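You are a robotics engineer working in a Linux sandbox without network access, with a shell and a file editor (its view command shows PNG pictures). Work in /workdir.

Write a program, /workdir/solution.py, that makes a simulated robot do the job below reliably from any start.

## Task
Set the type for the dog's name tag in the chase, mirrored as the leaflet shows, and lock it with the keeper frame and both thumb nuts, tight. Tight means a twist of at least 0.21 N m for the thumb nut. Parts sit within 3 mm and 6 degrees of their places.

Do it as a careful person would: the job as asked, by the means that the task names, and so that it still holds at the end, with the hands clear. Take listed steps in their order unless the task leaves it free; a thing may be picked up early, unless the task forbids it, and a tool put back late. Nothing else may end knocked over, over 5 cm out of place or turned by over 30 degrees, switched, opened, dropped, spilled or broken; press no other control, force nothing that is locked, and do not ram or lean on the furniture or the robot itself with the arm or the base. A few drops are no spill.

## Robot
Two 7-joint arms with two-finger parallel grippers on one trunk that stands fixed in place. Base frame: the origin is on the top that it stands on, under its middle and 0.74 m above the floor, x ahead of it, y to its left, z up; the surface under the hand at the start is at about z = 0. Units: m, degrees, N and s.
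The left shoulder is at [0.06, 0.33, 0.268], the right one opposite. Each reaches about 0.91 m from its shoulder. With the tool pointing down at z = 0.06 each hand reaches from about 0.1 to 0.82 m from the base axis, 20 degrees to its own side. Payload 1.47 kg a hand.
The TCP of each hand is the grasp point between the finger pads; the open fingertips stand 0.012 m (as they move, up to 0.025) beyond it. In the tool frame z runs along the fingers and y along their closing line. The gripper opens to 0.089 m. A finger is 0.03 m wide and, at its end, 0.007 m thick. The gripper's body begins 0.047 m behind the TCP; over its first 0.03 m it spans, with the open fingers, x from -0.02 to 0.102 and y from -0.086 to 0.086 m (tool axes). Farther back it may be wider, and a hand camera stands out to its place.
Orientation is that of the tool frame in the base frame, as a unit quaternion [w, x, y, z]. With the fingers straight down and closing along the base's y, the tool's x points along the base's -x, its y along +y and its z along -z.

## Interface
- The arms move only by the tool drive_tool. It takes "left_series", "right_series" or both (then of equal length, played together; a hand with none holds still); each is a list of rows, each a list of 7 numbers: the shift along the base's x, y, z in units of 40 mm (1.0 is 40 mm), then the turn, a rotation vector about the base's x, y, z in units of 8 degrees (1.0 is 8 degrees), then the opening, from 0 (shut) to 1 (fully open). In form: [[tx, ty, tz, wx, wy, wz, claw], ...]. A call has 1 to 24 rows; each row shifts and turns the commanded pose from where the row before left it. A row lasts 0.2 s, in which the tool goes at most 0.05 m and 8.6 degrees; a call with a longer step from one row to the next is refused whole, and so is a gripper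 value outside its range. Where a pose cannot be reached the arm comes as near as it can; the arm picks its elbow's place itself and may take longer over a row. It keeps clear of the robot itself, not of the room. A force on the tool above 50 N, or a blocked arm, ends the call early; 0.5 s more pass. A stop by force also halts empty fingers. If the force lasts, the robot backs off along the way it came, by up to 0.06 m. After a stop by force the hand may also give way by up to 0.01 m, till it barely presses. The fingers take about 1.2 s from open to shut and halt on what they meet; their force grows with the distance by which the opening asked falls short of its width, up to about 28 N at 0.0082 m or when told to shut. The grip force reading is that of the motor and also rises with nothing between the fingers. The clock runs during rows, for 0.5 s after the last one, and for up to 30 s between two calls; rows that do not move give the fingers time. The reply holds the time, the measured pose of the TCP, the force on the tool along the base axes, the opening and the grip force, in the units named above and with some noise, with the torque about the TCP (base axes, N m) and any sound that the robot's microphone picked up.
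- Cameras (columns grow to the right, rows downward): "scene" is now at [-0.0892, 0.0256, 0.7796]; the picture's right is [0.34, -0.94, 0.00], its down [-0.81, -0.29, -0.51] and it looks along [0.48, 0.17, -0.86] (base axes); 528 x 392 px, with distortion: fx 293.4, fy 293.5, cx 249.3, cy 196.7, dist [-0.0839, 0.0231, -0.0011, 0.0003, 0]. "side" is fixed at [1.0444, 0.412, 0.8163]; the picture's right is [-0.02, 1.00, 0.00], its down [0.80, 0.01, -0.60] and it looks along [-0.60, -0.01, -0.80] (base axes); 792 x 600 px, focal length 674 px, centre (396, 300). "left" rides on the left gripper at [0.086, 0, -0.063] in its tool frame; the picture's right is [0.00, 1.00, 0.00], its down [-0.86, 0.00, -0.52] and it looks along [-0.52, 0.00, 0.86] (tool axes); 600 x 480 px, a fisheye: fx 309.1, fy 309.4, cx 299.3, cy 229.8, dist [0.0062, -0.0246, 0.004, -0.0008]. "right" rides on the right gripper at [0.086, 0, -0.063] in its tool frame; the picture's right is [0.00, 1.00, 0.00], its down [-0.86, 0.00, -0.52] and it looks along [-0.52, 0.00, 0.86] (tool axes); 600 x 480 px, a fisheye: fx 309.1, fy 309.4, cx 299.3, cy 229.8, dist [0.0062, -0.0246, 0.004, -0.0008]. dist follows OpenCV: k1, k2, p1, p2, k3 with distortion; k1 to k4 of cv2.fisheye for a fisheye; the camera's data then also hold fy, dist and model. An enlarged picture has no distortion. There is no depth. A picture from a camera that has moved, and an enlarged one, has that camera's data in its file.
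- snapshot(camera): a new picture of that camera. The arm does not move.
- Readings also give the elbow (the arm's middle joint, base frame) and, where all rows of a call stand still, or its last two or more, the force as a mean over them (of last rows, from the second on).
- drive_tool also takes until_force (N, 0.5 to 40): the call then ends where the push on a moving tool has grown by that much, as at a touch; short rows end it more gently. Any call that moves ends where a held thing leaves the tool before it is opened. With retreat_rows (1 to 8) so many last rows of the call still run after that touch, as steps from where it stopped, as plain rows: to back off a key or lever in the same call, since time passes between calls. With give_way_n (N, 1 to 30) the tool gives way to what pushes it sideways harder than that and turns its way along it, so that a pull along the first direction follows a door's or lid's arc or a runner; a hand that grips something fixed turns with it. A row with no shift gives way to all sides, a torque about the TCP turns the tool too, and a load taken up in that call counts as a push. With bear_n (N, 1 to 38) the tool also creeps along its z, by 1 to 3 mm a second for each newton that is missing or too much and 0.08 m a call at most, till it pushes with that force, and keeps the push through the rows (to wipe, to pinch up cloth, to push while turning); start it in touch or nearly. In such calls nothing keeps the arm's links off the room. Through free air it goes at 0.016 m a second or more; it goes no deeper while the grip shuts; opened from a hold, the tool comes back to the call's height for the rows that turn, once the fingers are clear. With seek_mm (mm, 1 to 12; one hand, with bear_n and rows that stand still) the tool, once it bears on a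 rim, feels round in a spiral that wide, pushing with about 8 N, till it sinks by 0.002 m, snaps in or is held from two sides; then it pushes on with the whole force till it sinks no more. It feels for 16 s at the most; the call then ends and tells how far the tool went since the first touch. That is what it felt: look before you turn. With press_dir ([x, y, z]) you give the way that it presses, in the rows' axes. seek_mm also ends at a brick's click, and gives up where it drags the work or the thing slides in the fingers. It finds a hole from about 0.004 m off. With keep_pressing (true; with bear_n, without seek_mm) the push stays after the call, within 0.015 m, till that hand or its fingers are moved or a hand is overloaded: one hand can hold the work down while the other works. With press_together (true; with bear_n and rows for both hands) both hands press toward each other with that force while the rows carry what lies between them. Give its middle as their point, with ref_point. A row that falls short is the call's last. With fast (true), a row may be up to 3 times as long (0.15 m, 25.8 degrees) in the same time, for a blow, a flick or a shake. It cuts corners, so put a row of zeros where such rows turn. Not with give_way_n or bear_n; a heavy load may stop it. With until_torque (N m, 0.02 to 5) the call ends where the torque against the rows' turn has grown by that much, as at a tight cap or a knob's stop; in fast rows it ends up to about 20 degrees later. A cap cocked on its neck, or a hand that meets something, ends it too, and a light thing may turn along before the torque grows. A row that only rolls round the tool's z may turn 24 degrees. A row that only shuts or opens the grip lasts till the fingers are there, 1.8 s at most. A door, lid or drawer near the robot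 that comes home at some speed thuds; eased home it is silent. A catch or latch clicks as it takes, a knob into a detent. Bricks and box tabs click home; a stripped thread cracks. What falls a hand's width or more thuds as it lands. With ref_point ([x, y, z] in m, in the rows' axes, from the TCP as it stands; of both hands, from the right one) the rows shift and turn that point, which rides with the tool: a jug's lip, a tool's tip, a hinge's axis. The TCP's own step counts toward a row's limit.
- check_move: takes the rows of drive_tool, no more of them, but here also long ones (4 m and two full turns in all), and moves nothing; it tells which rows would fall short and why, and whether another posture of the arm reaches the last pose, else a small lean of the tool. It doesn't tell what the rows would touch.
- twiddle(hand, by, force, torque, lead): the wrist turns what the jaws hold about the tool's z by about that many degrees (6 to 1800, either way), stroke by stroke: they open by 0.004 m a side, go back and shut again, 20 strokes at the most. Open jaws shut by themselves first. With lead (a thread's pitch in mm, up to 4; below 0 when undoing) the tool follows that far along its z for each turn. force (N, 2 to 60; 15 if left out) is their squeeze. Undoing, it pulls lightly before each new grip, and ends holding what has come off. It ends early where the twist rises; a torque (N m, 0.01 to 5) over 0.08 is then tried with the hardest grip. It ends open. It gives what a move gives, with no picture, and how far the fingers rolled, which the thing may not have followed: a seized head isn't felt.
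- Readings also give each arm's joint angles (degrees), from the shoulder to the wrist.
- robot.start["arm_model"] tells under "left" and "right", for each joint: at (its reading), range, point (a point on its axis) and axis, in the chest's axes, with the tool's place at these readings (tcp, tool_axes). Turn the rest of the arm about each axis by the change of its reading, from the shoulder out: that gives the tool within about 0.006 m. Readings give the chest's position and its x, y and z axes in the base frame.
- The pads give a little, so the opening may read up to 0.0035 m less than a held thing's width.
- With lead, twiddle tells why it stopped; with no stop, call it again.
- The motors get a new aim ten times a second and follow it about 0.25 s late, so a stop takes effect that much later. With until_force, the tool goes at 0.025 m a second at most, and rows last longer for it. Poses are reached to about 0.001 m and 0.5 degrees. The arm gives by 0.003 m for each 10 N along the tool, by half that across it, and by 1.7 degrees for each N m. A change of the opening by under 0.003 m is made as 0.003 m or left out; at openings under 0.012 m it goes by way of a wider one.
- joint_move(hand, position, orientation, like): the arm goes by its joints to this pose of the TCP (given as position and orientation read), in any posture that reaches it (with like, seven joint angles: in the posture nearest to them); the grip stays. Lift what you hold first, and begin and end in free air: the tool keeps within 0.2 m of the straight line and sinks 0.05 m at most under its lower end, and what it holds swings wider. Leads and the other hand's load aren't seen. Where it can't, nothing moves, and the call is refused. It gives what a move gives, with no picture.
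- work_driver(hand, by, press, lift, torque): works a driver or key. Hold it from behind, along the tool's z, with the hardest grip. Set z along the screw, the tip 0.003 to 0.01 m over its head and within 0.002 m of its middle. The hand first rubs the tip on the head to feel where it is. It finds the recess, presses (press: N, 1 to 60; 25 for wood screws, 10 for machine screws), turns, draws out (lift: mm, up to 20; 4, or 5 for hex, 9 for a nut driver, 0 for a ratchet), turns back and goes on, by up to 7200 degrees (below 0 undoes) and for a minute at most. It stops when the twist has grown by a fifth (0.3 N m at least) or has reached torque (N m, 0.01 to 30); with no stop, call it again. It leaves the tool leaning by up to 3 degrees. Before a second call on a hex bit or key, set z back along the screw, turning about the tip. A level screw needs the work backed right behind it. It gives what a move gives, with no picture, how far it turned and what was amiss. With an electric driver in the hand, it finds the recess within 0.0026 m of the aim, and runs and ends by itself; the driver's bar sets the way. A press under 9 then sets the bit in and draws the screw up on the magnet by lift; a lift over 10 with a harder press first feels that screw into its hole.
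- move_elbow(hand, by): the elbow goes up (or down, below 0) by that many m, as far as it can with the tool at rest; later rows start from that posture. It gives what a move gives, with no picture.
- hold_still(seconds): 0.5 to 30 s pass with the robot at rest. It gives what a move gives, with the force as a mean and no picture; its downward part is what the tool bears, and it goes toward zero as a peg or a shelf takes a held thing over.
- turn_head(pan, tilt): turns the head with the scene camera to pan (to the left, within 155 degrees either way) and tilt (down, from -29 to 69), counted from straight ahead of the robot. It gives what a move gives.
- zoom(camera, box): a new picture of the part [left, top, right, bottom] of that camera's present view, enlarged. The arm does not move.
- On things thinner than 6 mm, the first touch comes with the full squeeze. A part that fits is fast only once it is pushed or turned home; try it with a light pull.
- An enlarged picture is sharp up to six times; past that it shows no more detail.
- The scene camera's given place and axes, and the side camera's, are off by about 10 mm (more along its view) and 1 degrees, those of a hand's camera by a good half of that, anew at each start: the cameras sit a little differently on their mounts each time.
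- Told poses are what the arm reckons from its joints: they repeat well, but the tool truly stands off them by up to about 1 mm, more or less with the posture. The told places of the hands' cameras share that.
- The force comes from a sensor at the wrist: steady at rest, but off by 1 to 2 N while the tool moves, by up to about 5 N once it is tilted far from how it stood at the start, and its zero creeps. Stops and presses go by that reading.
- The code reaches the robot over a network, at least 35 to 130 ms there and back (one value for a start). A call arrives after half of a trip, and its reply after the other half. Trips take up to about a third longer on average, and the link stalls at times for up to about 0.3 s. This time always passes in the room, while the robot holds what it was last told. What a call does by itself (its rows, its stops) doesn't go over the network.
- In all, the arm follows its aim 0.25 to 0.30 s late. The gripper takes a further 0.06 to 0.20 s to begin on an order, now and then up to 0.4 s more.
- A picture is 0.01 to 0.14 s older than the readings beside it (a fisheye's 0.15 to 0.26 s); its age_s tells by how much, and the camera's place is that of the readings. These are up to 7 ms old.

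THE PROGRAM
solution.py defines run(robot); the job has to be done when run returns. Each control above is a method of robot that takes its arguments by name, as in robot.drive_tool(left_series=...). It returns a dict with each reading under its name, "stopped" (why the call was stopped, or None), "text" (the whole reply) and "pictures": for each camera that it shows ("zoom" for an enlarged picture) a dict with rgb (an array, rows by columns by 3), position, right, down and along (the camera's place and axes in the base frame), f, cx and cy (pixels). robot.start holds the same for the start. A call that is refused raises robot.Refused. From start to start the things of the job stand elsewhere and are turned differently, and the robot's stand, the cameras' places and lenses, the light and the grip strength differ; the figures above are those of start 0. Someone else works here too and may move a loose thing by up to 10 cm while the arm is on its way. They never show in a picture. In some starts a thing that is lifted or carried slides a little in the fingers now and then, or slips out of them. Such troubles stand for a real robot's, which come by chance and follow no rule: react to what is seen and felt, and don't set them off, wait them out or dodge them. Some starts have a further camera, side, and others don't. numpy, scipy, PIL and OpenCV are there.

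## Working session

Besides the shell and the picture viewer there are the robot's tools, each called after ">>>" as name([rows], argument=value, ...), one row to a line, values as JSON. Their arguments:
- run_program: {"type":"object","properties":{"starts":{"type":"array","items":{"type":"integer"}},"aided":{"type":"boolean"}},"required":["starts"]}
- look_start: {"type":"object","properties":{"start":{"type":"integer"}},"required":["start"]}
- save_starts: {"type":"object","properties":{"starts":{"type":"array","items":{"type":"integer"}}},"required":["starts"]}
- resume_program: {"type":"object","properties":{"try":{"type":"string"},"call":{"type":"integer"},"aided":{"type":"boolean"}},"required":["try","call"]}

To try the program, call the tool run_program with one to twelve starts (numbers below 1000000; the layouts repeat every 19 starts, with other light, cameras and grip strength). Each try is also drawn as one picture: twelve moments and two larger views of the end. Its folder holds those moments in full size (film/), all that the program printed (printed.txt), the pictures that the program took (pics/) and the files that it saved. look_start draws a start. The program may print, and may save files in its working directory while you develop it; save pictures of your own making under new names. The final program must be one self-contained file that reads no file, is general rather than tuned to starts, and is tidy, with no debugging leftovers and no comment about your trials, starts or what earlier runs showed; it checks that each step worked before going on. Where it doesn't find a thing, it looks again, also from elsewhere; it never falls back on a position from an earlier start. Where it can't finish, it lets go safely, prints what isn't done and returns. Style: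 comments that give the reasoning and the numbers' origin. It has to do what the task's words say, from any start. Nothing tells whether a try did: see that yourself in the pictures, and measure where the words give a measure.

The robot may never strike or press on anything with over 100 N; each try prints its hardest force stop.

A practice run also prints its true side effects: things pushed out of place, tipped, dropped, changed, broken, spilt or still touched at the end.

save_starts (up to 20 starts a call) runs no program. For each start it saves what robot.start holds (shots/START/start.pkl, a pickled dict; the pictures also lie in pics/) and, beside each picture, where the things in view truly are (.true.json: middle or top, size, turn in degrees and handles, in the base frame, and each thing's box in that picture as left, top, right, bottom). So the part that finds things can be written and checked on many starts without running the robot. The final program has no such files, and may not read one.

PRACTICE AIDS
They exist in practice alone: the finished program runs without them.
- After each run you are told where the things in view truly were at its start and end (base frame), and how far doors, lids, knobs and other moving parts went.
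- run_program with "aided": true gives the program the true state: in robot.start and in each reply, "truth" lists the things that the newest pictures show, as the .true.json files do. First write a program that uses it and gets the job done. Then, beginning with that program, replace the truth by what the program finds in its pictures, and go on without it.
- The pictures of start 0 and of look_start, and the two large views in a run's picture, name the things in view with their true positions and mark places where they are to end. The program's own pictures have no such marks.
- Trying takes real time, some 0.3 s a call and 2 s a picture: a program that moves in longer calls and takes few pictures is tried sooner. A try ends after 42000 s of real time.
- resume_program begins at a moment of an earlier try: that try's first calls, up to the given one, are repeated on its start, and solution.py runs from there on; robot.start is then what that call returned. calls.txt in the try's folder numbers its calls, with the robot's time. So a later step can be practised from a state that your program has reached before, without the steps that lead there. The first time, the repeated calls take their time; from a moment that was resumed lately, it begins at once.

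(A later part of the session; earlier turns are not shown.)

```bash
cd /workdir && cat src/d_plan.py src/e_bench.py
```

```text
# ---------------------------------------------------------------- keeping clear

FINGER_HALF = 15.6
RISE = 62.0        # a load lifted this far passes 14 mm over the set type, the tallest part
TRAVEL_FLOOR = 54.0


class Solid:
    """The convex hull of some points."""

    def __init__(self, points):
        self.planes = np.unique(ConvexHull(points).equations.round(5), axis=0)

    def distance(self, points):
        return (points @ self.planes[:, :3].T + self.planes[:, 3]).max(1)

    def hides(self, eye, points, margin=1.0):
        """Which points have the solid between them and the eye."""
        outside = points @ self.planes[:, :3].T + self.planes[:, 3] - margin
        slope = (eye - points) @ self.planes[:, :3].T
        cut = -outside / np.where(slope == 0, 1e-9, slope)
        enters, leaves = np.where(slope < 0, cut, 0).max(1), np.where(slope >= 0, cut, 1).min(1)
        return np.maximum(enters, 0) < leaves


def box(pose, half_x, half_y, low, high):
    return Solid(apply(pose, grid([-half_x, half_x], [-half_y, half_y], [low, high])))


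def post(x, y, radius, low, high, lean=0.0):
    rings = [circle(radius * 1.02, z, 16, dx)[:, :3] for z, dx in ((low, 0), (high, lean))]
    return Solid(np.vstack(rings) + [x, y, 0])


def easel(leaflet, margin):
    half = 210 + margin
    outline = (-margin, 0), (134 - margin, 265 + margin), (193 + margin, 265 + margin), (193 + margin, 0)
    return Solid(apply(leaflet, [(x, y, z) for x in (-half, half) for y, z in outline]))


def part_solid(part):
    if part.name == 'nut':
        return Solid(apply(part.pose, np.vstack([circle(14.3, z, 16)[:, :3] for z in (0, NUT_HEIGHT)])))
    return Solid(corners_of(part.name, part.pose))


# The head's mast as the hand cameras show it: foot, neck, plate, flange and leaning pole.
MAST = [post(0, 0, 48, 0, 45), post(0, 0, 36, 0, 100), box(shift(), 70, 26, 88, 118),
        post(-82, 0, 31, 88, 126), post(0, 0, 16, 118, 720, lean=-160)]


def balls(points, radius):
    return np.c_[points, np.full(len(points), radius)]


# Gripper body, camera with its bracket, and the wrist behind them, in the tool frame.
HAND_BALLS = np.vstack([
    balls(grid([0], [-24, 0, 24], [-80, -110]), 38), balls(grid([0], [0], [-140, -170, -200, -230, -260]), 46),
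    balls(grid([88], [0], [-65]), 25), balls(grid([72], [0], [-88]), 12), balls(grid([55], [0], [-108]), 12)])


def finger_balls(opening):
    """Both fingers with their links, in the tool frame."""
    y, tip = opening / 2, tip_reach(opening)
    one = np.vstack([
        balls(grid(np.linspace(-12.1, 12.1, 5), [y + 3.5], tip - np.array([3.5, 10, 20, 32])), 3.5),
        balls(grid([-5, 5], [y + 8], tip - np.array([12, 22, 32])), 4.5),
        balls(grid([-6, 6], [y + 14], [tip - 48]), 11), balls(grid([0], [y / 2 + 48], [tip - 72]), 17)])
    return np.vstack([one, one * [1, -1, 1, 1]])


def finger_solids(tool, opening):
    ways = np.vstack([np.eye(3), -np.eye(3)])[:, None]
    return [Solid(apply(tool, (one[:, :3] + one[:, 3:] * ways).reshape(-1, 3)))
            for one in np.split(finger_balls(opening), 2)]


def load_balls(name, pose):
    """Points along a part's edges."""
    x, y, z = size_of(name)
    return balls(apply(pose, grid(np.linspace(-x / 2, x / 2, int(x / 15) + 2), [-y / 2, 0, y / 2], [0, z])), 0)


def carried(pose, spheres):
    return np.c_[apply(pose, spheres[:, :3]), spheres[:, 3]]


def arm_balls(points, axes):
    """Upper arm and forearm for the joint places that Kinematics.forward gives. The upper
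    arm's housing stands 120 mm off toward the robot's middle, the elbow's 130 mm away."""
    shoulder, elbow, wrist = points[0], points[3], points[4]
    inward = -np.sign(shoulder[1]) * axes[1]
    bend = wrist + axes[4] * ((elbow - wrist) @ axes[4])
    return balls(np.vstack([
        np.linspace(shoulder, elbow, 6), np.linspace(bend, wrist, 7), wrist + np.outer([-50, 50], inward),
        np.linspace(shoulder, (shoulder + points[2]) / 2, 4) + 68 * inward,
        np.linspace(elbow, 0.7 * bend + 0.3 * wrist, 3) - 78 * inward]), 53)


def gap_to(solids, spheres):
    return min([(s.distance(spheres[:, :3]) - spheres[:, 3]).min() for s in solids], default=np.inf)


def gap_between(a, b):
    return (np.linalg.norm(a[:, None, :3] - b[None, :, :3], axis=2) - a[:, 3:] - b[:, 3]).min()


def approach(tool, rise=RISE):
    """The way to a pose: from a hover along the tool's axis, the last 10 mm straight down."""
    above = shift(z=10) @ tool
    return above @ shift(z=(rise - 10) / tool[2, 2]), above, tool


class Room:
    """The tall things that the arms have to keep clear of, and the ways round them."""

    def __init__(self, hands):
        self.furniture, self.parked, self.other_arm = [], {}, {}
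        self.bases = [post(*hand.kinematics.shoulder[:2], radius, 0, high)
                      for hand in hands for radius, high in ((64, 14), (48, 300))]
        for hand in hands:
            # Parked high and close in, an arm hides little from the head's camera.
            x, y, _ = hand.kinematics.shoulder
            self.parked[hand] = hand.kinematics.solve(level(x, y, 0, -20 * np.sign(y)) @ shift(270, 0, 600) @ DOWN)
        for hand, other in zip(hands, hands[::-1]):
            tool, points, axes = other.kinematics.forward(self.parked[other])
            self.other_arm[hand] = np.vstack([arm_balls(points, axes), carried(tool, HAND_BALLS),
                                              carried(tool, finger_balls(FULL_OPENING))])

    def furnish(self, chase, leaflet, margin):
        """The easel, with a margin for how well it is known, and the walls: the chase is
        screwed down 555 mm from the one behind it and 815 mm from the one on its left."""
        self.furniture = [easel(leaflet, margin), box(chase @ shift(y=545 + 500), 2000, 500, -800, 2000),
                          box(chase @ shift(x=-805 - 500), 500, 2000, -800, 2000)]

    def gap(self, hand, joints, extra, floor=-np.inf):
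        """The least gap of an arm in a posture to anything tall; extra holds the balls of
        the fingers and the load, which like the hand must stay above floor."""
        tool, points, axes = hand.kinematics.forward(joints)
        grip, arm = carried(tool, np.vstack([HAND_BALLS, extra])), arm_balls(points, axes)
        whole = np.vstack([grip, arm])
        return min(gap_to(self.bases, grip), gap_between(grip, arm[:6]), gap_to(MAST + self.furniture, whole),
                   gap_between(whole, self.other_arm[hand]), (grip[:, 2] - grip[:, 3]).min() - floor)

    def access(self, hand, tool, fingers, load, solids, rise=RISE):
        """What it costs to take the fingers and their load to a pose and back among some
        low solids; infinite if it can't be done. Tight gaps and a stretched arm cost."""
        hover, above, _ = approach(tool, rise)
        grip = np.vstack([HAND_BALLS, fingers])
        way = [tool, *np.linspace(above, hover, 6)]
        low = gap_to(solids, np.vstack([carried(pose, grip) for pose in way]))
        if tool[2, 2] > -0.99:  # a leaning hand takes its load sideways too
            low = min(low, gap_to(solids, np.vstack([carried(pose, load) for pose in way[1:]])))
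        on_table = carried(tool, HAND_BALLS)
        if low < 1.2 or (on_table[:, 2] - on_table[:, 3]).min() < 8:
            return np.inf
        ends = [hand.kinematics.solve(pose) for pose in (tool, hover)]
        if ends[0] is None or ends[1] is None or abs(ends[0][6] - ends[1][6]) > 90:
            return np.inf
        tall = min(self.gap(hand, q, np.vstack([fingers, load])) for q in np.linspace(*ends, 4))
        if tall < 6:
            return np.inf
        return (3 * max(8 - low, 0) + 1.5 * max(25 - tall, 0) + max(55 - ends[0][3], 0)
                + max(abs(ends[0][6]) - 155, 0))

    def route(self, hand, goal, extra):
        """Postures that lead to goal by straight joint moves, or None."""
        start = hand.joints

        def gap(joints):
            return self.gap(hand, joints, extra, TRAVEL_FLOOR)

        def free(a, b):
            # Keep 12 mm, or what the ends themselves have.
            need = min(12, gap(a) - 1.5, gap(b) - 1.5)
            count = int(np.abs((b - a) * [2, 2, 2, 2, 1, 1, 0.5]).max() / 5) + 3
            return all(gap(q) >= need for q in np.linspace(a, b, count)[1:-1])

        def length(*path):
            return np.abs(np.diff(path, axis=0) * [1, 1, 1, 1, 0.5, 0.5, 0.3]).sum()

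        if free(start, goal):
            return [goal]
        vias = []
        x, y, _ = hand.kinematics.shoulder
        for radius, z in product((200, 270, 350, 450, 560), (130, 220, 330, 450)):
            upright = hand.kinematics.solve(level(x + radius, y, z) @ DOWN)
            if upright is not None:
                for first, last in product((start[0], (start[0] + goal[0]) / 2, goal[0], self.parked[hand][0]),
                                           (start[6], (start[6] + goal[6]) / 2, goal[6])):
                    vias.append(np.r_[first, upright[1:6], last])
        vias = sorted((q for q in vias if gap(q) > 15), key=lambda q: length(start, q, goal))
        near_start, near_goal = [], []
        for via in vias:
            leaves, arrives = free(start, via), free(via, goal)
            if leaves and arrives:
                return [via, goal]
            near_start += [via] * leaves
            near_goal += [via] * arrives
        for a, b in sorted(product(near_start, near_goal), key=lambda ab: length(start, *ab, goal))[:80]:
            if free(a, b):
                return [a, b, goal]
        return None


def hops(kinematics, start, goal):
    """Split a joint move so that each piece stays well within what joint_move allows
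    (200 mm off the straight line, 50 mm under its lower end)."""
    path = np.array([kinematics.forward(q)[0][:3, 3] for q in np.linspace(start, goal, 9)])
    off_line = np.linalg.norm(path - np.linspace(path[0], path[-1], 9), axis=1).max()
    if off_line < 130 and path[:, 2].min() > min(path[0, 2], path[-1, 2]) - 30:
        return [goal]
    middle = (start + goal) / 2
    return hops(kinematics, start, middle) + hops(kinematics, middle, goal)


# ---------------------------------------------------------------- grasps

class Grasp:
    """A way to hold a part. heading: where the camera is, in the part's frame. lean: about
    the closing line, above 0 with the camera up. offset: of the fingers along the heading."""

    def __init__(self, name, heading, lean=0.0, offset=0.0):
        self.name, self.key = name, (heading, lean, offset)
        if name in GLYPHS:
            # The fingertips stay 4 mm over the foot, and so over the chase.
            self.width, low = (BODY_DEPTH if heading % 180 == 0 else WIDTH[name] - 0.4), FOOT_HEIGHT + 4
        else:
            self.width, low = (NUT_WIDTH, 5.0) if name == 'nut' else (KEEPER_WIDTH, 2.0)
        self.opening = self.width + 11  # leaves a few mm a side, also beside a block's foot
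        tip = tip_reach(self.width)
        tool = (turn(z=heading) @ shift(offset) @ DOWN @ turn(y=lean)
                @ shift(np.clip(lean / 4, -8, 8), 0, 6 - tip))
        lowest = (carried(tool, finger_balls(self.width))[:, 2] - 3.5).min()
        self.tool = shift(z=low - lowest) @ tool  # in the part's frame
        self.fingers = np.vstack([finger_balls(self.width), finger_balls(self.opening)])
        self.load = load_balls(name, inverse(self.tool))
        self.cost = abs(lean) * 0.5 + abs(offset) * 0.3


def symmetries(name):
    """The turns that leave a part looking the same."""
    return {'nut': range(0, 360, 20), 'keeper': (0, 180), 'bone': (0, 180)}.get(name, (0,))


def fetching_grasps(name):
    """Every grasp that will do for moving a part to a handier spot."""
    leans = 0, 15, -15, 25, -25, 35, -33, 45
    if name in GLYPHS:
        return [Grasp(name, *key) for key in product((0, 90, 180, 270), leans, (0, -7, 7))]
    if name == 'nut':
        return [Grasp(name, 0, *key) for key in product(leans, (0, -7, 7))]
    return [Grasp(name, 0, *key) for key in product((0, 15, -15, 25, 35), (0, -25, -50, -75, 25, 50, 75))]


def setting_grasps(name):
    """Upright grasps with which a part can go into its place. The fingers are wider than
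    a block and sink into its sides, so they must not overhang the block set before it:
    they end 1.5 mm short of that face and overhang the free side instead."""
    if name in ROW[1:]:
        offset = FINGER_HALF + 1.5 - WIDTH[name] / 2
        return [Grasp(name, 0, 0, offset), Grasp(name, 180, 0, -offset)]
    return [Grasp(name, 0)]


# ---------------------------------------------------------------- the bench

def square(centre, half):
    return grid([-half, 0, half], [-half, 0, half], [0, BLOCK_HEIGHT]) + [*centre, 0]


TILES = grid(range(-60, 1000, 240), range(-720, 721, 240), [0])[:, :2]  # all that the arms reach
TILE_HALF = 145  # neighbouring tiles overlap by more than a block's size


class Head:
    """The scene camera. Its pan axis stands 160 mm behind the mast's foot."""

    def __init__(self, robot):
        self.robot, self.aim, self.whole = robot, None, None

    @staticmethod
    def aim_for(spot):
        """Pan and tilt, in coarse steps so that one turn serves several tiles. The robot
        may stand with its back to a wall, so the head turns by 35 degrees at most."""
        x, y = spot[0] + 160, spot[1]
        return 35 * int(np.clip(round(np.degrees(np.arctan2(y, x)) / 35), -1, 1)), 69 if np.hypot(x, y) < 550 else 50

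    def face(self, spot):
        if self.aim != self.aim_for(spot):
            self.aim = self.aim_for(spot)
            self.robot.turn_head(pan=self.aim[0], tilt=self.aim[1])
            self.whole = View(self.robot.snapshot(camera='scene')['pictures']['scene'])
        return self.whole

    def look(self, points):
        return View(self.robot.zoom(camera='scene', box=self.whole.box_round(points, 2))['pictures']['zoom'])


def merged(parts):
    """Drop each sighting that an earlier one in the list already accounts for. There
    are two nuts; their sightings are one if no farther apart than the head may be off."""
    kept = []
    for part in parts:
        same = 45 if part.name == 'nut' else np.inf
        if all(apart(part.pose, old.pose) > (same if old.name == part.name else 18) for old in kept):
            kept.append(part)
    return kept


class Bench:
    """What is known of the table: the chase, the loose parts and those in their places."""

    def __init__(self, robot, hands, room):
        self.hands, self.room, self.head = hands, room, Head(robot)
        self.chase, self.leaflet, self.head_error = None, None, np.eye(4)
        self.loose, self.seated, self.overviews, self.rest = [], [], [], []

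    def named(self, name):
        return [part for part in self.loose if part.name == name]

    def placed(self):
        return [Part(part.name, self.chase @ part.pose) for part in self.seated]

    def solids(self, but=None):
        """The low things that fingers might meet: the chase, its screw tabs and the parts."""
        fixed = [box(self.chase, HALF_LENGTH, 35, -CHASE_HEIGHT, 0), box(self.chase, 130, 12, -CHASE_HEIGHT, -14)]
        return fixed + self.rest + [part_solid(part) for part in self.loose + self.placed() if part is not but]

    def is_bare(self, name, pose):
        """Whether a part put there would have plain table all round it."""
        x, y, _ = size_of(name)
        points = apply(pose, grid(np.linspace(-x / 2 - 25, x / 2 + 25, int(x / 10) + 6), np.linspace(-y / 2 - 25, y / 2 + 25, 9), [0]))
        return (gap_to(self.solids(), balls(points + [0, 0, 3], 0)) > 0
                and any(share_in(view, view.masks['table'], points) > 0.98 for view in self.overviews))

    def look(self, hand, points=None, load=None):
        """A hand's picture that knows what stands in its way."""
        view = hand.look(points)
        view.screens = finger_solids(hand.pose, hand.opening) + ([part_solid(load)] if load else [])
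        return view

    def tiles(self, camera, spots, half):
        """Enlarged pictures of those squares in which a camera sees some table."""
        if camera is not self.head:
            whole = camera.look()
            self.overviews.append(whole)
        for spot in spots:
            whole = self.head.face(spot) if camera is self.head else whole
            points = grid(np.linspace(-half, half, 9), np.linspace(-half, half, 9), [0]) + [*spot, 0]
            if share_in(whole, whole.masks['table'], points) > 0.15:
                yield camera.look(square(spot, half)), spot

    def find_fixtures(self):
        """The chase and the leaflet's easel behind it, by the head."""
        spots = sorted(TILES, key=lambda spot: np.hypot(spot[0] - 400, spot[1]))
        found = (find_chase(view, spot, 250) for view, spot in self.tiles(self.head, spots, 250))
        self.chase = next((pose for pose in found if pose is not None), None)
        if self.chase is None:
            raise Trouble('the chase was not found')
        # The leaflet faces whoever works at the chase's front.
        guess = self.chase @ shift(0, 200, -CHASE_HEIGHT)
        found = (find_leaflet([self.head.face(apply(self.chase, [0, y, 0]))], guess, 400, 45) for y in (200, 500, -300))
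        self.leaflet = next((pose for pose in found if pose is not None), None)
        if self.leaflet is None:
            raise Trouble('the leaflet was not found, so the arms cannot keep clear of it')
        self.room.furnish(self.chase, self.leaflet, 45)

    def fix_chase(self, hand):
        """Find the chase from a hand above it. The head is off by up to 40 mm, and by much
        the same all over the table, so this also corrects what the head sees."""
        rough, found = self.chase, find_chase(hand.look(), self.chase[:2, 3], 200)
        if found is None:
            raise Trouble('the hand does not see the chase')
        self.chase = found
        self.chase = self.measure_chase(hand, reaches=(6, 4, 2, 1, 0.6))
        self.head_error = shift(*(rough - self.chase)[:2, 3])
        self.leaflet = inverse(self.head_error) @ self.leaflet
        self.room.furnish(self.chase, self.leaflet, 28)

    def fix_leaflet(self):
        """Parts may lie close by the easel, so it is fitted to the hands' overviews."""
        found = find_leaflet(self.overviews, self.leaflet, 30, 3)
        if found is not None:
            self.leaflet = found
            self.room.furnish(self.chase, self.leaflet, 10)

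    def believable(self, view, part):
        """False for the leaflet's drawings, the screws in the arms' feet and all on the chase."""
        x, y, _ = apply(inverse(self.chase), part.pose[:3, 3])
        spot = part.pose[None, :3, 3]
        return not (abs(x) < 130 and abs(y) < 35 or gap_to(self.room.bases, balls(spot, 6)) < 0
                    or easel(self.leaflet, 0).hides(view.pose[:3, 3], spot)[0])

    def sightings(self, camera, near):
        """Yields what a camera finds, tile by tile, beginning near a pose if one is given."""
        order = Head.aim_for if near is None else lambda spot: np.hypot(*(spot - near[:2, 3]))
        for view, spot in self.tiles(camera, sorted(TILES, key=order), TILE_HALF):
            whole = self.head.whole if camera is self.head else self.overviews[-1]
            parts = scan(view, spot, TILE_HALF) + list(find_keeper(whole, spot, 260))
            if camera is self.head:
                parts = [Part(p.name, inverse(self.head_error) @ p.pose, p.score - 0.05) for p in parts]
            yield [part for part in parts if self.believable(view, part)]

    def look_round(self, hand, part):
        """From a hover, find a part and its neighbours afresh: any may have been moved.
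        Gives the close picture of the part."""
        view, spot = self.look(hand), part.pose[:2, 3]
        found = [p for p in (*scan(view, spot, 140), *find_keeper(view, spot, 260)) if self.believable(view, p)]
        found = merged(sorted(found, key=lambda p: -p.score))
        same = sorted((p for p in found if p.name == part.name), key=lambda p: apart(p.pose, part.pose))
        self.loose.remove(part)
        self.loose = merged(found + self.loose)
        if not same:
            raise Trouble(f'the {part.name} is not where it was seen')
        self.loose[self.loose.index(same[0])] = part
        turns = [same[0].pose @ turn(z=angle) for angle in symmetries(part.name)]
        pose = min(turns, key=lambda p: abs(wrap(yaw_of(p) - yaw_of(part.pose))))
        if part.name == 'keeper':
            pose, share = refine('keeper', pose, [view], [3, 3, 3, 0, 0, 2], [3, 1.5, 0.7])
        else:
            view = self.look(hand, corners_of(part.name, pose, 4))
            pose, share = refine(part.name, pose, [view], [2, 2, 0, 0, 0, 5 * (part.name != 'nut')], [1.2, 0.8, 0.5])
        part.pose = pose
        if share < 0.5:
            raise Trouble(f'the {part.name} is not seen clearly')
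        return view

    def note_rest(self):
        """The keeper's rest, two bars and a spine, is an obstacle that stays behind."""
        for keeper in self.named('keeper'):
            self.rest = [box(keeper.pose @ shift(x), half_x, half_y, -REST_HEIGHT, 0)
                         for x, half_x, half_y in ((-82, 8, 34), (82, 8, 34), (0, 82, 10))]

    def measure_chase(self, hand, load=None, along=0.0, reaches=(2.5, 1.2, 0.6)):
        """The chase as this hand sees it from where it is, truest at x = along. The arm's
        reckoning is off by up to 1 mm, differently in each posture, so this is done anew for
        each part. The fit may tilt, as the camera's own tilt is known to 0.5 degrees only."""
        view = self.look(hand, load=load)
        view.screens += [part_solid(part) for part in self.loose + self.placed()]
        pose, share = refine('chase', self.chase, [view], [5, 5, 2, 0.5, 0.5, 2], reaches)
        if share < 0.6:
            raise Trouble('the chase is not seen clearly')
        return level(*apply(pose, [along, 0, 0]), yaw_of(pose)) @ shift(-along)
```

```bash
cd /workdir && cat src/f_task.py
```

```text
# ---------------------------------------------------------------- the job

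class Move:
    """One carry: which hand takes a part how, in which of its equal-looking poses, and
    where to. final tells the part's place from a spot on the way. Once the part is gripped,
    held is its pose in the tool frame."""

    def __init__(self, cost, hand, grasp, source, goal, final):
        self.cost, self.hand, self.grasp, self.name = cost, hand, grasp, grasp.name
        self.source, self.goal, self.final = source, goal, final
        self.held = None

    @property
    def pose(self):
        return self.hand.pose @ self.held

    @property
    def load(self):
        return load_balls(self.name, self.held)

    @property
    def is_gripped(self):
        return self.held is not None and self.hand.opening > self.grasp.width - 4

    def tool(self, pose):
        return pose @ inverse(self.held)


def pick_rise(name):
    return 130 if name == 'keeper' else RISE  # the long keeper has to fit into the picture


class Planner:
    """Chooses hand and grasp. A part that no upright grasp takes straight to its place
    (too far, too near the mast, hemmed in) is first moved to a free spot."""

    def __init__(self, bench):
        self.bench, self.room, self.hands = bench, bench.room, bench.hands
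        self.barred = []  # tool poses that the robot turned down

    def cheapest(self, hand, grasp, poses, solids, rise=RISE):
        best = np.inf, None
        for pose in poses:
            tool = pose @ grasp.tool
            if any(who is hand and is_near(tool, bad, 8, 8) for who, bad in self.barred):
                continue
            cost = self.room.access(hand, tool, grasp.fingers, grasp.load, solids, rise)
            # A grasp that the hand is lined up for already is kept.
            cost += 8 * (not is_near(hand.pose, tool, 160, 12))
            best = min(best, (cost, pose), key=lambda option: option[0])
        return best

    def takes(self, name, pose, grasps, solids):
        """(cost, hand, grasp, pose) of each way to pick a part up, cheapest first."""
        poses, options = [pose @ turn(z=angle) for angle in symmetries(name)], []
        for hand, grasp in product(self.hands, grasps):
            cost, source = self.cheapest(hand, grasp, poses, solids, pick_rise(name))
            if cost < np.inf:
                options.append((cost + grasp.cost, hand, grasp, source))
        return sorted(options, key=lambda option: option[0])

    def direct(self, name, pose, place, solids):
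        goals = [self.bench.chase @ place @ turn(z=angle) for angle in symmetries(name)]
        moves = []
        for cost, hand, grasp, source in self.takes(name, pose, setting_grasps(name), solids):
            more, goal = self.cheapest(hand, grasp, goals, solids)
            if more < np.inf:
                moves.append(Move(cost + more, hand, grasp, source, goal, True))
        return min(moves, key=lambda move: move.cost, default=None)

    def free_spot(self, name, hand, grasp, place, solids):
        """A pose on bare table that this grasp can reach and a setting grasp can leave."""
        chase = self.bench.chase
        spots = sorted(apply(chase, grid(range(-330, 331, 55), range(-220, 221, 55), [0])),
                       key=lambda spot: np.linalg.norm(spot - chase[:3, 3]))
        best = np.inf, None
        for x, y, _ in spots:
            for yaw in range(0, 360, 30):
                pose = level(x, y, 0, yaw_of(chase) + yaw)
                cost = self.cheapest(hand, grasp, [pose], solids)[0] if self.bench.is_bare(name, pose) else np.inf
                onward = self.direct(name, pose, place, solids) if cost < min(best[0], 40) else None
                if onward and cost + onward.cost < best[0]:
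                    best = cost + onward.cost, pose
            if best[0] < 70:
                break
        return best[1]

    def plan(self, part, place):
        solids = self.bench.solids(but=part)
        move = self.direct(part.name, part.pose, place, solids)
        if move and move.cost < 90:
            return move
        for cost, hand, grasp, source in self.takes(part.name, part.pose, fetching_grasps(part.name), solids)[:8]:
            if move and cost > move.cost - 50:
                break
            goal = self.free_spot(part.name, hand, grasp, place, solids)
            if goal is not None:
                return Move(cost, hand, grasp, source, goal, False)
        if move is None:
            raise Trouble(f'no hand can take the {part.name} where it is')
        return move


class Job:
    def __init__(self, robot):
        self.robot = robot
        self.hands = [Hand(robot, side) for side in ('left', 'right')]
        self.room = Room(self.hands)
        self.bench = Bench(robot, self.hands, self.room)
        self.planner = Planner(self.bench)
        self.move = None  # the carry under way

    # ------------------------------------------------------------ getting about

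    def swing_to(self, hand, goal, load=np.zeros((0, 4))):
        """To a posture, round all that is tall; the other arm is parked first."""
        for other in self.hands:
            if other is not hand and not self.is_parked(other):
                self.swing_to_alone(other, self.room.parked[other], np.zeros((0, 4)))
        self.swing_to_alone(hand, goal, load)

    def swing_to_alone(self, hand, goal, load):
        path = self.room.route(hand, goal, np.vstack([finger_balls(hand.opening), load]))
        if path is None:
            raise Trouble('there is no free way')
        for via in path:
            for hop in hops(hand.kinematics, hand.joints, via):
                hand.swing(hop)
                if hand.stopped:
                    raise Trouble(hand.stopped)

    def is_parked(self, hand):
        return np.abs(hand.joints - self.room.parked[hand]).max() < 8

    def travel(self, hand, pose, load=np.zeros((0, 4))):
        if is_near(hand.pose, pose, 40, 20):
            if not hand.move(pose):
                raise Trouble(hand.stopped)
            return
        goal = hand.kinematics.solve(pose)
        if goal is None:
            raise Trouble('a pose is out of reach')
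        self.swing_to(hand, goal, load)
        hand.rest()

    def get_ready(self):
        """Park the arms, calibrate their cameras and find the chase."""
        for hand in self.hands:
            # Straight up first: the hands may start beside the easel, which is 265 high.
            if hand.pose[2, 3] < 340:
                hand.move(shift(z=340 - hand.pose[2, 3]) @ hand.pose)
        for hand in self.hands:
            hand.swing(self.room.parked[hand])
            hand.rest()
        for hand in self.hands:
            if hand.calibrate() < 0.8 and hand.calibrate() < 0.6:
                raise Trouble('a hand camera does not show the fingers')
            hand.grip(FULL_OPENING)
        self.bench.find_fixtures()
        fingers, options = finger_balls(FULL_OPENING), []
        for hand, heading in product(self.hands, (90, -90, 45, -45, 135, -135, 0, 180)):
            tool = self.bench.chase @ turn(z=heading) @ shift(-20, 0, 130) @ DOWN
            options.append((self.room.access(hand, tool, fingers, fingers, []) + heading % 90, hand, tool))
        _, hand, tool = min(options, key=lambda option: option[0])
        self.travel(hand, tool)
        self.bench.fix_chase(hand)

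    def cameras(self):
        """Yields one camera after another, each from a place of its own: the parked hands
        look back at the robot's feet; with joint 6 raised they look out over the table."""
        for change in ((0, 0), (0, -35), None, (25, -20), (-15, -20), (45, 0)):
            if change is None:
                self.swing_to(self.hands[-1], self.room.parked[self.hands[-1]])
                yield self.bench.head
                continue
            for hand in self.hands:
                goal = self.room.parked[hand] + [change[0], 0, 0, 0, 0, change[1], 0]
                if self.room.gap(hand, goal, finger_balls(FULL_OPENING)) > 12:
                    self.swing_to(hand, goal)
                    hand.grip(FULL_OPENING)
                    yield hand

    def search(self, wanted, near=None, least=1):
        """Look over the table, with at least so many cameras, until the wanted names are known."""
        bench, known, found = self.bench, self.bench.loose, []

        def complete():
            bench.loose = merged(known + sorted(found, key=lambda part: -part.score))
            sure = [part.name for part in bench.loose if part.score > 0.86]
            return all(sure.count(name) >= wanted.count(name) for name in wanted)

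        for count, camera in enumerate(self.cameras(), 1):
            for parts in bench.sightings(camera, near):
                found += parts
                if near is not None and complete():
                    return
            if complete() and count >= least:
                return

    def survey(self):
        self.search([name for name, _ in STEPS], least=4)
        self.bench.fix_leaflet()
        self.bench.note_rest()

    # ------------------------------------------------------------ taking and carrying

    def line_up(self, part, place):
        """Hover over a part in the grasp that suits where it really is."""
        view, looked_with = None, None
        for _ in range(6):
            move = self.planner.plan(part, place)
            hand, way = move.hand, approach(move.source @ move.grasp.tool, pick_rise(part.name))
            if hand is looked_with and is_near(hand.pose, way[0], 25, 15):
                if hand.can_move(*way):
                    return move, view
                self.planner.barred.append((hand, way[-1]))
                continue
            hand.grip(move.grasp.opening)
            try:
                self.travel(hand, way[0])
            except self.robot.Refused:
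                self.planner.barred.append((hand, way[-1]))
                continue
            view, looked_with = self.bench.look_round(hand, part), hand
        raise Trouble(f'no grasp of the {part.name} holds up to a closer look')

    def close_look(self, hand, name, pose, margin=4):
        return self.bench.look(hand, None if name == 'keeper' else corners_of(name, pose, margin))

    def pick(self, part, move, first_view):
        """Take a part from its hover and lift it."""
        hand, grasp, name = move.hand, move.grasp, move.name
        hand.grip(grasp.opening)
        way = approach(move.source @ grasp.tool, pick_rise(name))
        if not hand.move(*way, until_force=5):
            self.planner.barred.append((hand, way[-1]))
            raise Trouble(f'the fingers met something on their way to the {name}')
        # Two views from different heights tell how high the part is by the arm's reckoning.
        spin = 2 * (name != 'nut')
        views = [first_view, self.close_look(hand, name, move.source)]
        pose, _ = refine(name, move.source, views, [2, 2, 2, 0, 0, spin], [1.4, 0.8, 0.5])
        pose, share = refine(name, pose, views[1:], [1, 1, 0, 0, 0, spin], [0.8, 0.5])
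        say('  at grasp', P(move.source), P(pose), round(share, 2))
        if share < 0.6:
            raise Trouble(f'the {name} is not between the fingers')
        hand.move(pose @ grasp.tool, speed=20)
        hand.grip(0)
        pose, share = refit(name, pose, self.close_look(hand, name, pose))
        say('  gripped', hand.opening, P(grasp.tool @ inverse(hand.pose) @ pose), round(share, 2))
        if abs(hand.opening - grasp.width + 1.5) > 3.5 or share < 0.5:
            raise Trouble(f'the {name} was not gripped squarely')
        move.held = inverse(hand.pose) @ pose
        self.bench.loose.remove(part)
        hover, above, _ = approach(hand.pose, pick_rise(name))
        if not hand.move(above, hover, speed=80):
            raise Trouble(hand.stopped)
        self.check_hold(move)

    def check_hold(self, move):
        """Follow the part if it has slid in the fingers. True if it has not."""
        hand, name, pose = move.hand, move.name, move.pose
        if not move.is_gripped:
            raise Trouble(f'the {name} slipped out of the fingers')
        view = self.close_look(hand, name, pose, 8)
        seen, share = refit(name, pose, view)
        if share > 0.65 and is_near(seen, pose, 0.6, 1):
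            return True
        say('  hold?', hand.opening, P(inverse(pose) @ seen), round(share, 2))
        seen, share = track(name, hand.pose, move.held, view)
        say('  tracked', np.r_[step_between(move.held, inverse(hand.pose) @ seen)], round(share, 2))
        if share < 0.55:
            raise Trouble(f'the {name} has slid far in the fingers')
        move.held = inverse(hand.pose) @ seen
        return False

    def put_down(self, move, goal):
        """Stand the part on the table, by touch."""
        hand = move.hand
        self.travel(hand, approach(move.tool(goal))[0], move.load)
        self.check_hold(move)
        hover, above, tool = approach(move.tool(goal))
        if hand.move(hover, above, until_force=4):
            hand.move(shift(z=-4) @ tool, speed=10, until_force=3)
        say('  down', bool(hand.stopped), P(move.pose))
        if move.pose[2, 3] > goal[2, 3] + 4:
            raise Trouble(f'something lies where the {move.name} was to stand')
        self.bench.loose.append(Part(move.name, goal))
        self.release(move)

    def release(self, move, rise=RISE):
        hand, move.held = move.hand, None
        hand.grip(move.grasp.opening)
        hover, above, _ = approach(hand.pose, rise)
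        hand.move(above, hover)

    # ------------------------------------------------------------ setting

    def look_at_place(self, move, place, offset):
        """Bring the part to an offset from its place, and measure from there both how it
        is held and where the chase is. Gives the chase's pose."""
        hand, bench = move.hand, self.bench
        self.travel(hand, move.tool(bench.chase @ shift(*offset) @ place), move.load)
        self.check_hold(move)
        chase = bench.measure_chase(hand, Part(move.name, move.pose), place[0, 3])
        say('  chase', P(chase))
        return chase

    def lower_into(self, move, chase, place, start, depth, force):
        """Lower the part from a height above its place till it touches, and try again a
        little aside if that is more than depth too high: the arm sticks by up to 0.5 mm."""
        hand = move.hand
        for i, (dx, dy) in enumerate([(0, 0), (0, 0), (0, 0.9), (0, -0.9), (-0.9, 0), (0.9, 0)]):
            while not hand.move(move.tool(chase @ shift(dx, dy, start) @ place), until_force=5) or not self.check_hold(move):
                if hand.stopped:
                    raise Trouble(f'the {move.name} met something above its place')
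            give = {'give_way_n': 2} if i else {}
            hand.move(move.tool(chase @ shift(dx, dy, -depth) @ place), speed=12, until_force=force, **give)
            self.check_hold(move)
            miss = inverse(chase @ place) @ move.pose
            say('  in', bool(hand.stopped), P(miss), hand.force)
            if abs(miss[2, 3]) < depth and miss[2, 2] > np.cos(np.radians(1.5)):
                return
            hand.move(shift(z=start - miss[2, 3]) @ hand.pose, speed=30)
        raise Trouble(f'the {move.name} does not go into its place')

    def set_block(self, move, place):
        """Each block goes into the free part of the slot and is slid up to its neighbour."""
        hand, name = move.hand, move.name
        aside = 1.5 if name == ROW[-1] else 3.0
        chase = self.look_at_place(move, place, (3, 0, RISE))
        if not hand.move(*[move.tool(chase @ shift(3, 0, z) @ place) for z in (RISE, SLOT_DEPTH + 4)], until_force=4):
            raise Trouble(f'the {name} met something above its place')
        chase = self.bench.measure_chase(hand, Part(name, move.pose), place[0, 3])
        say('  chase', P(chase))
        self.lower_into(move, chase, shift(aside) @ place, SLOT_DEPTH + 4, 2.5, 7)
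        if name != ROW[-1]:
            hand.move(shift(*(chase[:3, :3] @ [-aside - 2, 0, 0.4])) @ hand.pose, speed=6, until_force=5)
            say('  slid', bool(hand.stopped), P(inverse(place) @ inverse(chase) @ move.pose))
        self.release(move)
        seen, share = pinpoint(name, chase @ place, self.close_look(hand, name, chase @ place), 3)
        say('  set', P(inverse(chase @ place) @ seen), round(share, 2))
        if share < 0.6 or not is_near(seen, chase @ place, 3, 4):
            raise Trouble(f'the {name} does not sit in its place')

    def set_keeper(self, move, place):
        """The keeper would hide the chase, so that is measured from beside it."""
        hand, start = move.hand, BLOCK_HEIGHT - SLOT_DEPTH + 6
        self.look_at_place(move, place, (0, 45, RISE))
        chase = self.look_at_place(move, place, (0, 45, start))
        self.lower_into(move, chase, shift(-0.3) @ place, start, 2.5, 5)
        self.release(move, 100)
        seen, share = refine('keeper', chase @ place, [self.bench.look(hand)], [1, 1, 1, 0, 0, 1], [1.5, 0.8, 0.5])
        say('  set', P(inverse(chase @ place) @ seen), round(share, 2))
        if share < 0.55 or not is_near(seen, chase @ place, 2.5, 2):
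            raise Trouble('the keeper does not lie flat on the chase')

    def find_stud(self, move, place):
        """The stud's foot, from two pictures taken 40 mm apart with the nut in the hand."""
        hand, views = move.hand, []
        stud = self.bench.chase @ shift(place[0, 3])
        over = move.tool(self.bench.chase @ shift(z=36) @ place)
        self.travel(hand, shift(z=RISE - 36) @ over, move.load)
        for side in (-20, 20):
            hand.move(over @ shift(y=side))
            views.append(self.bench.look(hand, apply(stud, grid([-11, 11], [-11, 11], [6, STUD_HEIGHT + 2]))))
            stud, share = pinpoint('stud', stud, views[-1], 5)
            say('  stud', P(stud), round(share, 2))
        stud, share = refine('stud', stud, views, [2, 2, 3, 0, 0, 0], [1.2, 0.6, 0.3])
        say('  stud', P(stud), round(share, 2))
        if share < 0.6:
            raise Trouble('the stud is not seen clearly')
        return stud

    def set_nut(self, move, place):
        """The nut's bore slips 6.5 mm over the stud's tip before the thread takes."""
        stud = self.find_stud(move, place)
        on_tip = shift(z=STUD_HEIGHT - 6.5) @ turn(z=yaw_of(place))
        self.lower_into(move, stud, on_tip, 11, 3, 4)
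        move.held = None
        self.screw_down(move.hand, move.grasp, stud)

    def screw_down(self, hand, grasp, stud):
        """Turn the nut down in strokes of joint 7's whole range. The fingers open by only
        2.5 mm a side, so that they pass the end block, and are centred anew for each stroke."""
        nut, seated = hand.pose @ inverse(grasp.tool), False
        for _ in range(14):
            gap = nut[2, 3] - stud[2, 3] - KEEPER_HEIGHT
            if not seated:
                # A stop takes 0.3 s and the twist grows by 0.015 N m a degree: slow near the end.
                angle = STROKE - hand.wound
                hand.roll(angle, 115 if gap > 2.5 else 40, PITCH * angle / 360, until_torque=0.1, give_way_n=2)
                seated = bool(hand.stopped)
            twist = self.tighten(hand) if seated else 0
            seated = twist > 0.1
            hand.grip(NUT_WIDTH + 5)
            if twist < TIGHT:
                hand.roll(-STROKE - hand.wound)
            nut = level(*nut[:3, 3], yaw_of(hand.pose))
            nut, share = refine('nut', nut, [self.close_look(hand, 'nut', nut)], [2, 2, 2, 0, 0, 0], [2.5, 1.4, 0.8, 0.5])
            say('  stroke', P(inverse(stud) @ nut), round(share, 2), round(twist, 2), hand.wound)
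            if share < 0.5 or apart(nut, stud) > 4:
                raise Trouble('the nut is not on its stud')
            if twist >= TIGHT:
                hand.move(shift(z=RISE) @ hand.pose)
                if nut[2, 3] - stud[2, 3] - KEEPER_HEIGHT > 2.5:
                    raise Trouble('the nut is stiff before it is down on the keeper')
                return
            hand.move(nut @ grasp.tool, speed=20)
            hand.grip(0)
        raise Trouble('the nut does not come tight')

    @staticmethod
    def tighten(hand):
        """Turn on in small steps while the wrist has room. Gives the twist reached."""
        twist = 0.0
        for _ in range(14):
            if twist >= TIGHT or hand.wound > STROKE + 8:
                break
            hand.roll(4)
            twist = hand.torque[2]
            say('    tw', hand.torque, hand.force)
        return twist

    # ------------------------------------------------------------ the whole

    def recover(self):
        """After a trouble: put down what is still held, or else open and draw back."""
        move = self.move
        if move is None:
            return
        say('  recover', move.hand.opening, P(move.hand.pose))
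        snap(self)
        if move.is_gripped:
            hand = move.hand
            hand.move(shift(z=max(CHASE_HEIGHT + 35 - move.pose[2, 3], 0)) @ hand.pose, speed=40)
            self.put_down(move, move.source)
        elif move.hand.pose[2, 3] < 110:
            self.release(move)
        self.move = None

    def install(self, name, place):
        bench, near = self.bench, self.bench.chase
        for _ in range(8):
            try:
                self.recover()
                if not bench.named(name):
                    self.search([name], near)
                if not bench.named(name):
                    say('  NOT FOUND')
                    break
                part = min(bench.named(name), key=lambda p: apart(p.pose, bench.chase @ place))
                near = part.pose
                self.move, view = move, _ = self.line_up(part, place)
                say(name, move.hand.side, move.grasp.key, round(move.cost), move.final)
                self.pick(part, move, view)
                if move.final:
                    setter = {'keeper': self.set_keeper, 'nut': self.set_nut}.get(name, self.set_block)
                    setter(move, inverse(bench.chase) @ move.goal)
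                    bench.seated.append(Part(name, place))
                else:
                    self.put_down(move, move.goal)
                self.move = None
                if move.final:
                    return
            except (Trouble, self.robot.Refused) as trouble:
                print(f'{name}: {trouble}')
        raise Trouble(f'the {name} could not be put in its place')

    def park(self):
        for hand in self.hands:
            self.swing_to(hand, self.room.parked[hand])


STROKE = 160  # joint 7 ends at 175 either way
TIGHT = 0.35  # N m: the 0.21 asked for, the sensor's 0.04 of creep and a margin
STEPS = [*((name, place_in_row(name)) for name in ROW), ('keeper', shift()),
         ('nut', shift(-STUD_X, 0, KEEPER_HEIGHT)), ('nut', shift(STUD_X, 0, KEEPER_HEIGHT))]
```

```bash
cd /workdir && for f in dev/build.sh dev/dbg.py dev/r5.py dev/res.py dev/r6.py dev/util.py dev/show.py dev/setup_.py dev/plan_all.py; do echo "#### $f"; cat $f; done
```

```text
#### dev/build.sh
#!/bin/bash
cd /workdir; cat src/*.py "$@" > solution.py; python3 -m py_compile solution.py && cat src/*.py > dev/sol.py
#### dev/dbg.py


# ---- development helpers (never in the final file)
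import pickle, time
np.set_printoptions(suppress=True, precision=2, linewidth=200)
LOG = []
def keep(n, v, extra=None):
    d = {k: x for k, x in v.__dict__.items() if k not in ('masks', 'screens')}
    d['rgb'] = cv2.imencode('.jpg', v.rgb.astype(np.uint8), [cv2.IMWRITE_JPEG_QUALITY, 96, cv2.IMWRITE_JPEG_SAMPLING_FACTOR, cv2.IMWRITE_JPEG_SAMPLING_FACTOR_444])[1]
    d['planes'] = [s.planes for s in v.screens]
    LOG.append((n, d, extra))
def dump():
    pickle.dump(LOG, open('log.pkl', 'wb'))
def P(T):
    return '(%.1f %.1f %.1f %.1f)' % (*T[:3, 3], yaw_of(T))
def say(*a): print(*a)
def snap(job): pass
#### dev/r5.py
import traceback, sys, io
def run(robot):
    global say
    t=time.time(); out=open('say.txt','w'); now=[0]; calls=[0]
    def say(*a): print('[%d %.0fs L%d]'%(calls[0],now[0],len(LOG)),*a,file=out,flush=True)
    class Spy:
        Refused=robot.Refused; start=robot.start
        def __getattr__(s,k):
            def f(**kw):
                calls[0]+=1; r=getattr(robot,k)(**kw); now[0]=r.get('time_s',now[0])
                for key in r:
                    if 'sound' in key or 'heard' in key: say('  SOUND',k,key,r[key])
                if r.get('stopped') and 'as much as was asked' not in r['stopped'] and 'amount asked' not in r['stopped']: say('  STOP',k,r['stopped'][:150])
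                return r
            return f
    _look=Bench.look
    def look(self,hand,points=None,load=None):
        v=_look(self,hand,points,load); keep(sys._getframe(1).f_code.co_name+'/'+sys._getframe(2).f_code.co_name,v,hand.pose); return v
    Bench.look=look
    _init=Trouble.__init__
    global snap
    def snap(job): say('  loose',[(p.name,P(p.pose),round(p.score,2)) for p in job.bench.loose])
    def init(s,*a): _init(s,*a); say('  TROUBLE',*a)
    Trouble.__init__=init
    try:
        j=Job(Spy()); j.get_ready(); say('chase',P(j.bench.chase),P(j.bench.leaflet),[(inverse(CAMERA_MOUNT)@h.mount)[:3,3] for h in j.hands])
        j.survey(); say(P(j.bench.leaflet),[(p.name,P(p.pose),round(p.score,2)) for p in j.bench.loose])
        for name,place in STEPS: j.install(name,place)
        j.park(); print('DONE')
    except Exception: traceback.print_exc(file=sys.stdout,limit=-3)
    finally: dump(); print('real',round(time.time()-t))
#### dev/res.py

def resumed(robot, side, mount):
    h=Hand.__new__(Hand); h.robot,h.side=robot,side; h.opening_asked=0; h.read(robot.start)
    h.lens=View(robot.snapshot(camera=side)['pictures'][side]); h.mount=np.array(mount); return h
M3L=[[-0.004703, -0.853617, -0.520912, 91.462075], [0.99995, -0.008585, 0.005041, 2.010012], [-0.008775, -0.520863, 0.853615, -58.258802], [0.0, 0.0, 0.0, 1.0]]
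#### dev/r6.py
def run(robot):
    h=resumed(robot,'right',CAMERA_MOUNT); h.kinematics=type('K',(),{'roll_sense':1})
    def nut(full=False):
        r=robot.snapshot(camera='right'); t=r['truth']; t=t['things'] if isinstance(t,dict) else t
        t=min([x for x in t if 'nut' in x['name']],key=lambda x:np.hypot(x['centre'][0]*1000-h.pose[0,3],x['centre'][1]*1000-h.pose[1,3]))
        return t if full else t['yaw']
    h.opening_asked=33; h.roll(30); home=shift(z=-2)@h.pose
    def go(yaw=0):
        h.opening_asked=33; h.rest(); h.move(shift(z=3)@home@turn(z=yaw),speed=20); h.move(home@turn(z=yaw),speed=10)
    go(); h.grip(0); h.roll(90,30); print(nut(True))
    for yaw in (0,8,15,22):
        out=[]
        for lim in (0.05,0.1,0.2):
            go(yaw); h.grip(0); h.roll(0.4,0.1,until_torque=lim); out.append((lim,bool(h.stopped)))
        print('still',yaw,round(h.opening,1),out)
    for yaw in (0,15):
        out=[]
        for f in (4,8,12,16,22):
            go(yaw); h.grip(0); z=h.pose[2,3]; h.move(shift(z=8)@h.pose,speed=10,until_force=f); out.append((f,bool(h.stopped),round(float(h.pose[2,3]-z),1)))
        print('pull',round(h.opening,1),out)
    for spin in (5,20,60):
        out=[]
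        for lim in (0.2,0.25,0.3,0.35,0.4):
            go(); h.opening_asked=0; still=h.rows(h.pose,h.pose)
            n=int(40/spin/0.2); row=[0,0,0,0,0,-40/n/8,0]; h.drive(still+[row]*min(n,23),until_torque=lim); out.append((lim,bool(h.stopped)))
        print('spin',spin,out,nut())
#### dev/util.py
import pickle,glob,json,sys
from sol import *
np.set_printoptions(suppress=True,precision=2,linewidth=160)
def mk(d):
    v=View.__new__(View); v.__dict__.update(d); v.rgb=v.rgb.astype(np.float32); return v
def save(im,n='v'): cv2.imwrite(f'/workdir/dev/{n}.png',np.clip(im,0,255).astype(np.uint8)[...,::-1])
def tile(ims,cols):
    H=max(i.shape[0] for i in ims);W=max(i.shape[1] for i in ims)
    ims=[np.pad(i,((0,H-i.shape[0]),(0,W-i.shape[1]),(0,0))) for i in ims]
    while len(ims)%cols: ims.append(ims[0]*0)
    return np.vstack([np.hstack(ims[k:k+cols]) for k in range(0,len(ims),cols)])
def truth(s):
    T={}
    for f in glob.glob(f'/workdir/shots/{s%19}/pics/*.true.json'):
        for t in json.load(open(f))['things']: T[(t['name'],tuple(t['centre']))]=t
    out=[]
    for t in T.values():
        n=t['name'].replace(' block','').replace('letter ','').replace('thumb ','').replace(' frame','')
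        out.append((n.upper() if len(n)==1 else n,level(t['centre'][0]*1000,t['centre'][1]*1000,t['foot_top_z'][0]*1000,t['yaw'])))
    return out
def start(s): return pickle.load(open(f'/workdir/shots/{s}/start.pkl','rb'))
def mk(d):
    v=View.__new__(View); v.__dict__.update(d); v.screens=[]
    if v.rgb.ndim<3: v.rgb=cv2.imdecode(v.rgb,1)
    for p in d.get('planes',[]): s=Solid.__new__(Solid); s.planes=p; v.screens.append(s)
    v.rgb=v.rgb.astype(np.float32); return v
def log(name): return pickle.load(open(glob.glob(f'/workdir/runs/{name}/log.pkl')[-1],'rb'))
def P(T): return '(%.1f %.1f %.1f %.1f)' % (*T[:3, 3], yaw_of(T))
def overlay(v,pose,model,col=(255,0,0),k=1,im=None):
    im=cv2.resize(v.rgb,None,fx=k,fy=k,interpolation=cv2.INTER_CUBIC) if im is None else im
    for p in v.project(apply(pose,model[:,:3])): cv2.circle(im,tuple(int(x) for x in ((p+.5)*k-.5)*16),16,col,-1,cv2.LINE_AA,4)
    return im
#### dev/show.py
from util import *
# show.py run cols width idx...
L=log(sys.argv[1]); w=int(sys.argv[3]); ims=[]
for i in map(int,sys.argv[4:]):
    n,d,T=L[i]; v=mk(d); print(i,n,P(T))
    im=v.rgb*min(2.2,max(1,110/np.median(v.rgb.max(2)+1)))
    ims.append(cv2.resize(im,(w,int(w*v.rgb.shape[0]/v.rgb.shape[1])),interpolation=cv2.INTER_AREA)[:w])
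save(tile(ims,int(sys.argv[2])))
#### dev/setup_.py
from util import *
import time
CH={}
for s in (1,5,16): CH[s]=(250,-203,-45)
for s in (6,8,11,12,13,15,18,10,17): CH[s]=(320,-203,-45)
for s in (0,2,3,7,9): CH[s]=(362,250,-135)
CH[4]=(517,-68,0); CH[14]=(617,-68,0)
class FH:
    def __init__(s,st,side): s.side=side; s.kinematics=Kinematics(st,side); s.joints=np.array(st[side+'_joint angles'])
def setup(s):
    st=start(s); H=[FH(st,x) for x in('left','right')]; room=Room(H); b=Bench(None,H,room); tr=truth(s)
    tb=[T for n,T in tr if n=='T']
    c=CH[s%19]
    if tb and c[2]==-45: c=(250 if tb[0][0,3]<130 else 320,-203,-45)
    b.chase=level(c[0],c[1],22,c[2]); b.leaflet=[T for n,T in tr if n=='leaflet'][0]@shift(y=-96); room.furnish(b.chase,b.leaflet,10)
    b.loose=[Part(n,T) for n,T in tr if n in GLYPHS or n in('nut','keeper')]
    b.overviews=[View(st['pictures'][k]) for k in('scene','side')]
    tag=[T for n,T in tr if 'tag' in n or 'rest' in n]
    def bare(name,pose):
        x,y,_=size_of(name); pts=apply(pose, grid(np.linspace(-x / 2 - 25, x / 2 + 25, int(x / 10) + 6), np.linspace(-y / 2 - 25, y / 2 + 25, 9), [3]))
        c=apply(inverse(b.chase),pts)
        return c[:,1].min()>-335 and gap_to(b.solids()+room.bases+MAST+room.furniture+[box(T,90,32,0,9) for T in tag],balls(pts,0))>0
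    b.is_bare=bare
    for h in H: h.start=h.joints; h.joints=room.parked[h]; h.pose=h.kinematics.forward(h.joints)[0]
    return H,room,b
#### dev/plan_all.py
from setup_ import *
for s in map(int,sys.argv[1:]):
    H,room,b=setup(s)
    out=f'== {s} start gaps'
    for h in H:
        T=h.kinematics.forward(h.start)[0]; q=h.start
        if T[2,3]<340 and abs(q[2])<15:
            q1=h.kinematics.solve(shift(z=340-T[2,3])@T); q=q if q1 is None else q1
        def g(q):
            t,p,a=h.kinematics.forward(q); B=np.vstack([arm_balls(p,a),carried(t,np.vstack([HAND_BALLS,finger_balls(88)]))]); return gap_to([easel(b.leaflet,0)],B),gap_to(room.furniture[1:],B)
        out+=' %s'%np.min([g(x) for x in np.linspace(q,room.parked[h],15)],0).round()
        h.joints=room.parked[h]; h.pose=h.kinematics.forward(h.joints)[0]
    pl=Planner(b); t=time.time()
    for name,place in STEPS:
        for k in range(3):
            part=min(b.named(name),key=lambda p:apart(p.pose,b.chase@place))
            try: m=pl.plan(part,place)
            except Trouble as e: out+=f'\n  FAIL {name} {P(part.pose)}'; b.loose.remove(part); break
            h=m.hand; rs=''
            for o in H:
                if o is not h and o.joints is not room.parked[o]:
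                    r=room.route(o,room.parked[o],finger_balls(40)); rs+='p'+('X' if r is None else str(len(r))); o.joints=room.parked[o]
            for T,load in((approach(m.source@m.grasp.tool,pick_rise(name))[0],m.grasp.fingers),(approach(m.goal@m.grasp.tool)[0],np.vstack([m.grasp.fingers,m.grasp.load]))):
                q=h.kinematics.solve(T); r=room.route(h,q,load); rs+='X' if r is None else str(len(r)); h.joints=q
            out+=f' | {name} {h.side[0]} {m.cost:.0f} r{rs}'+('' if m.final else f' {m.grasp.key}->')
            b.loose.remove(part)
            if m.final: b.seated.append(Part(name,place)); break
            b.loose.append(Part(name,m.goal))
    print(out,f'{time.time()-t:.0f}s',flush=True)
```

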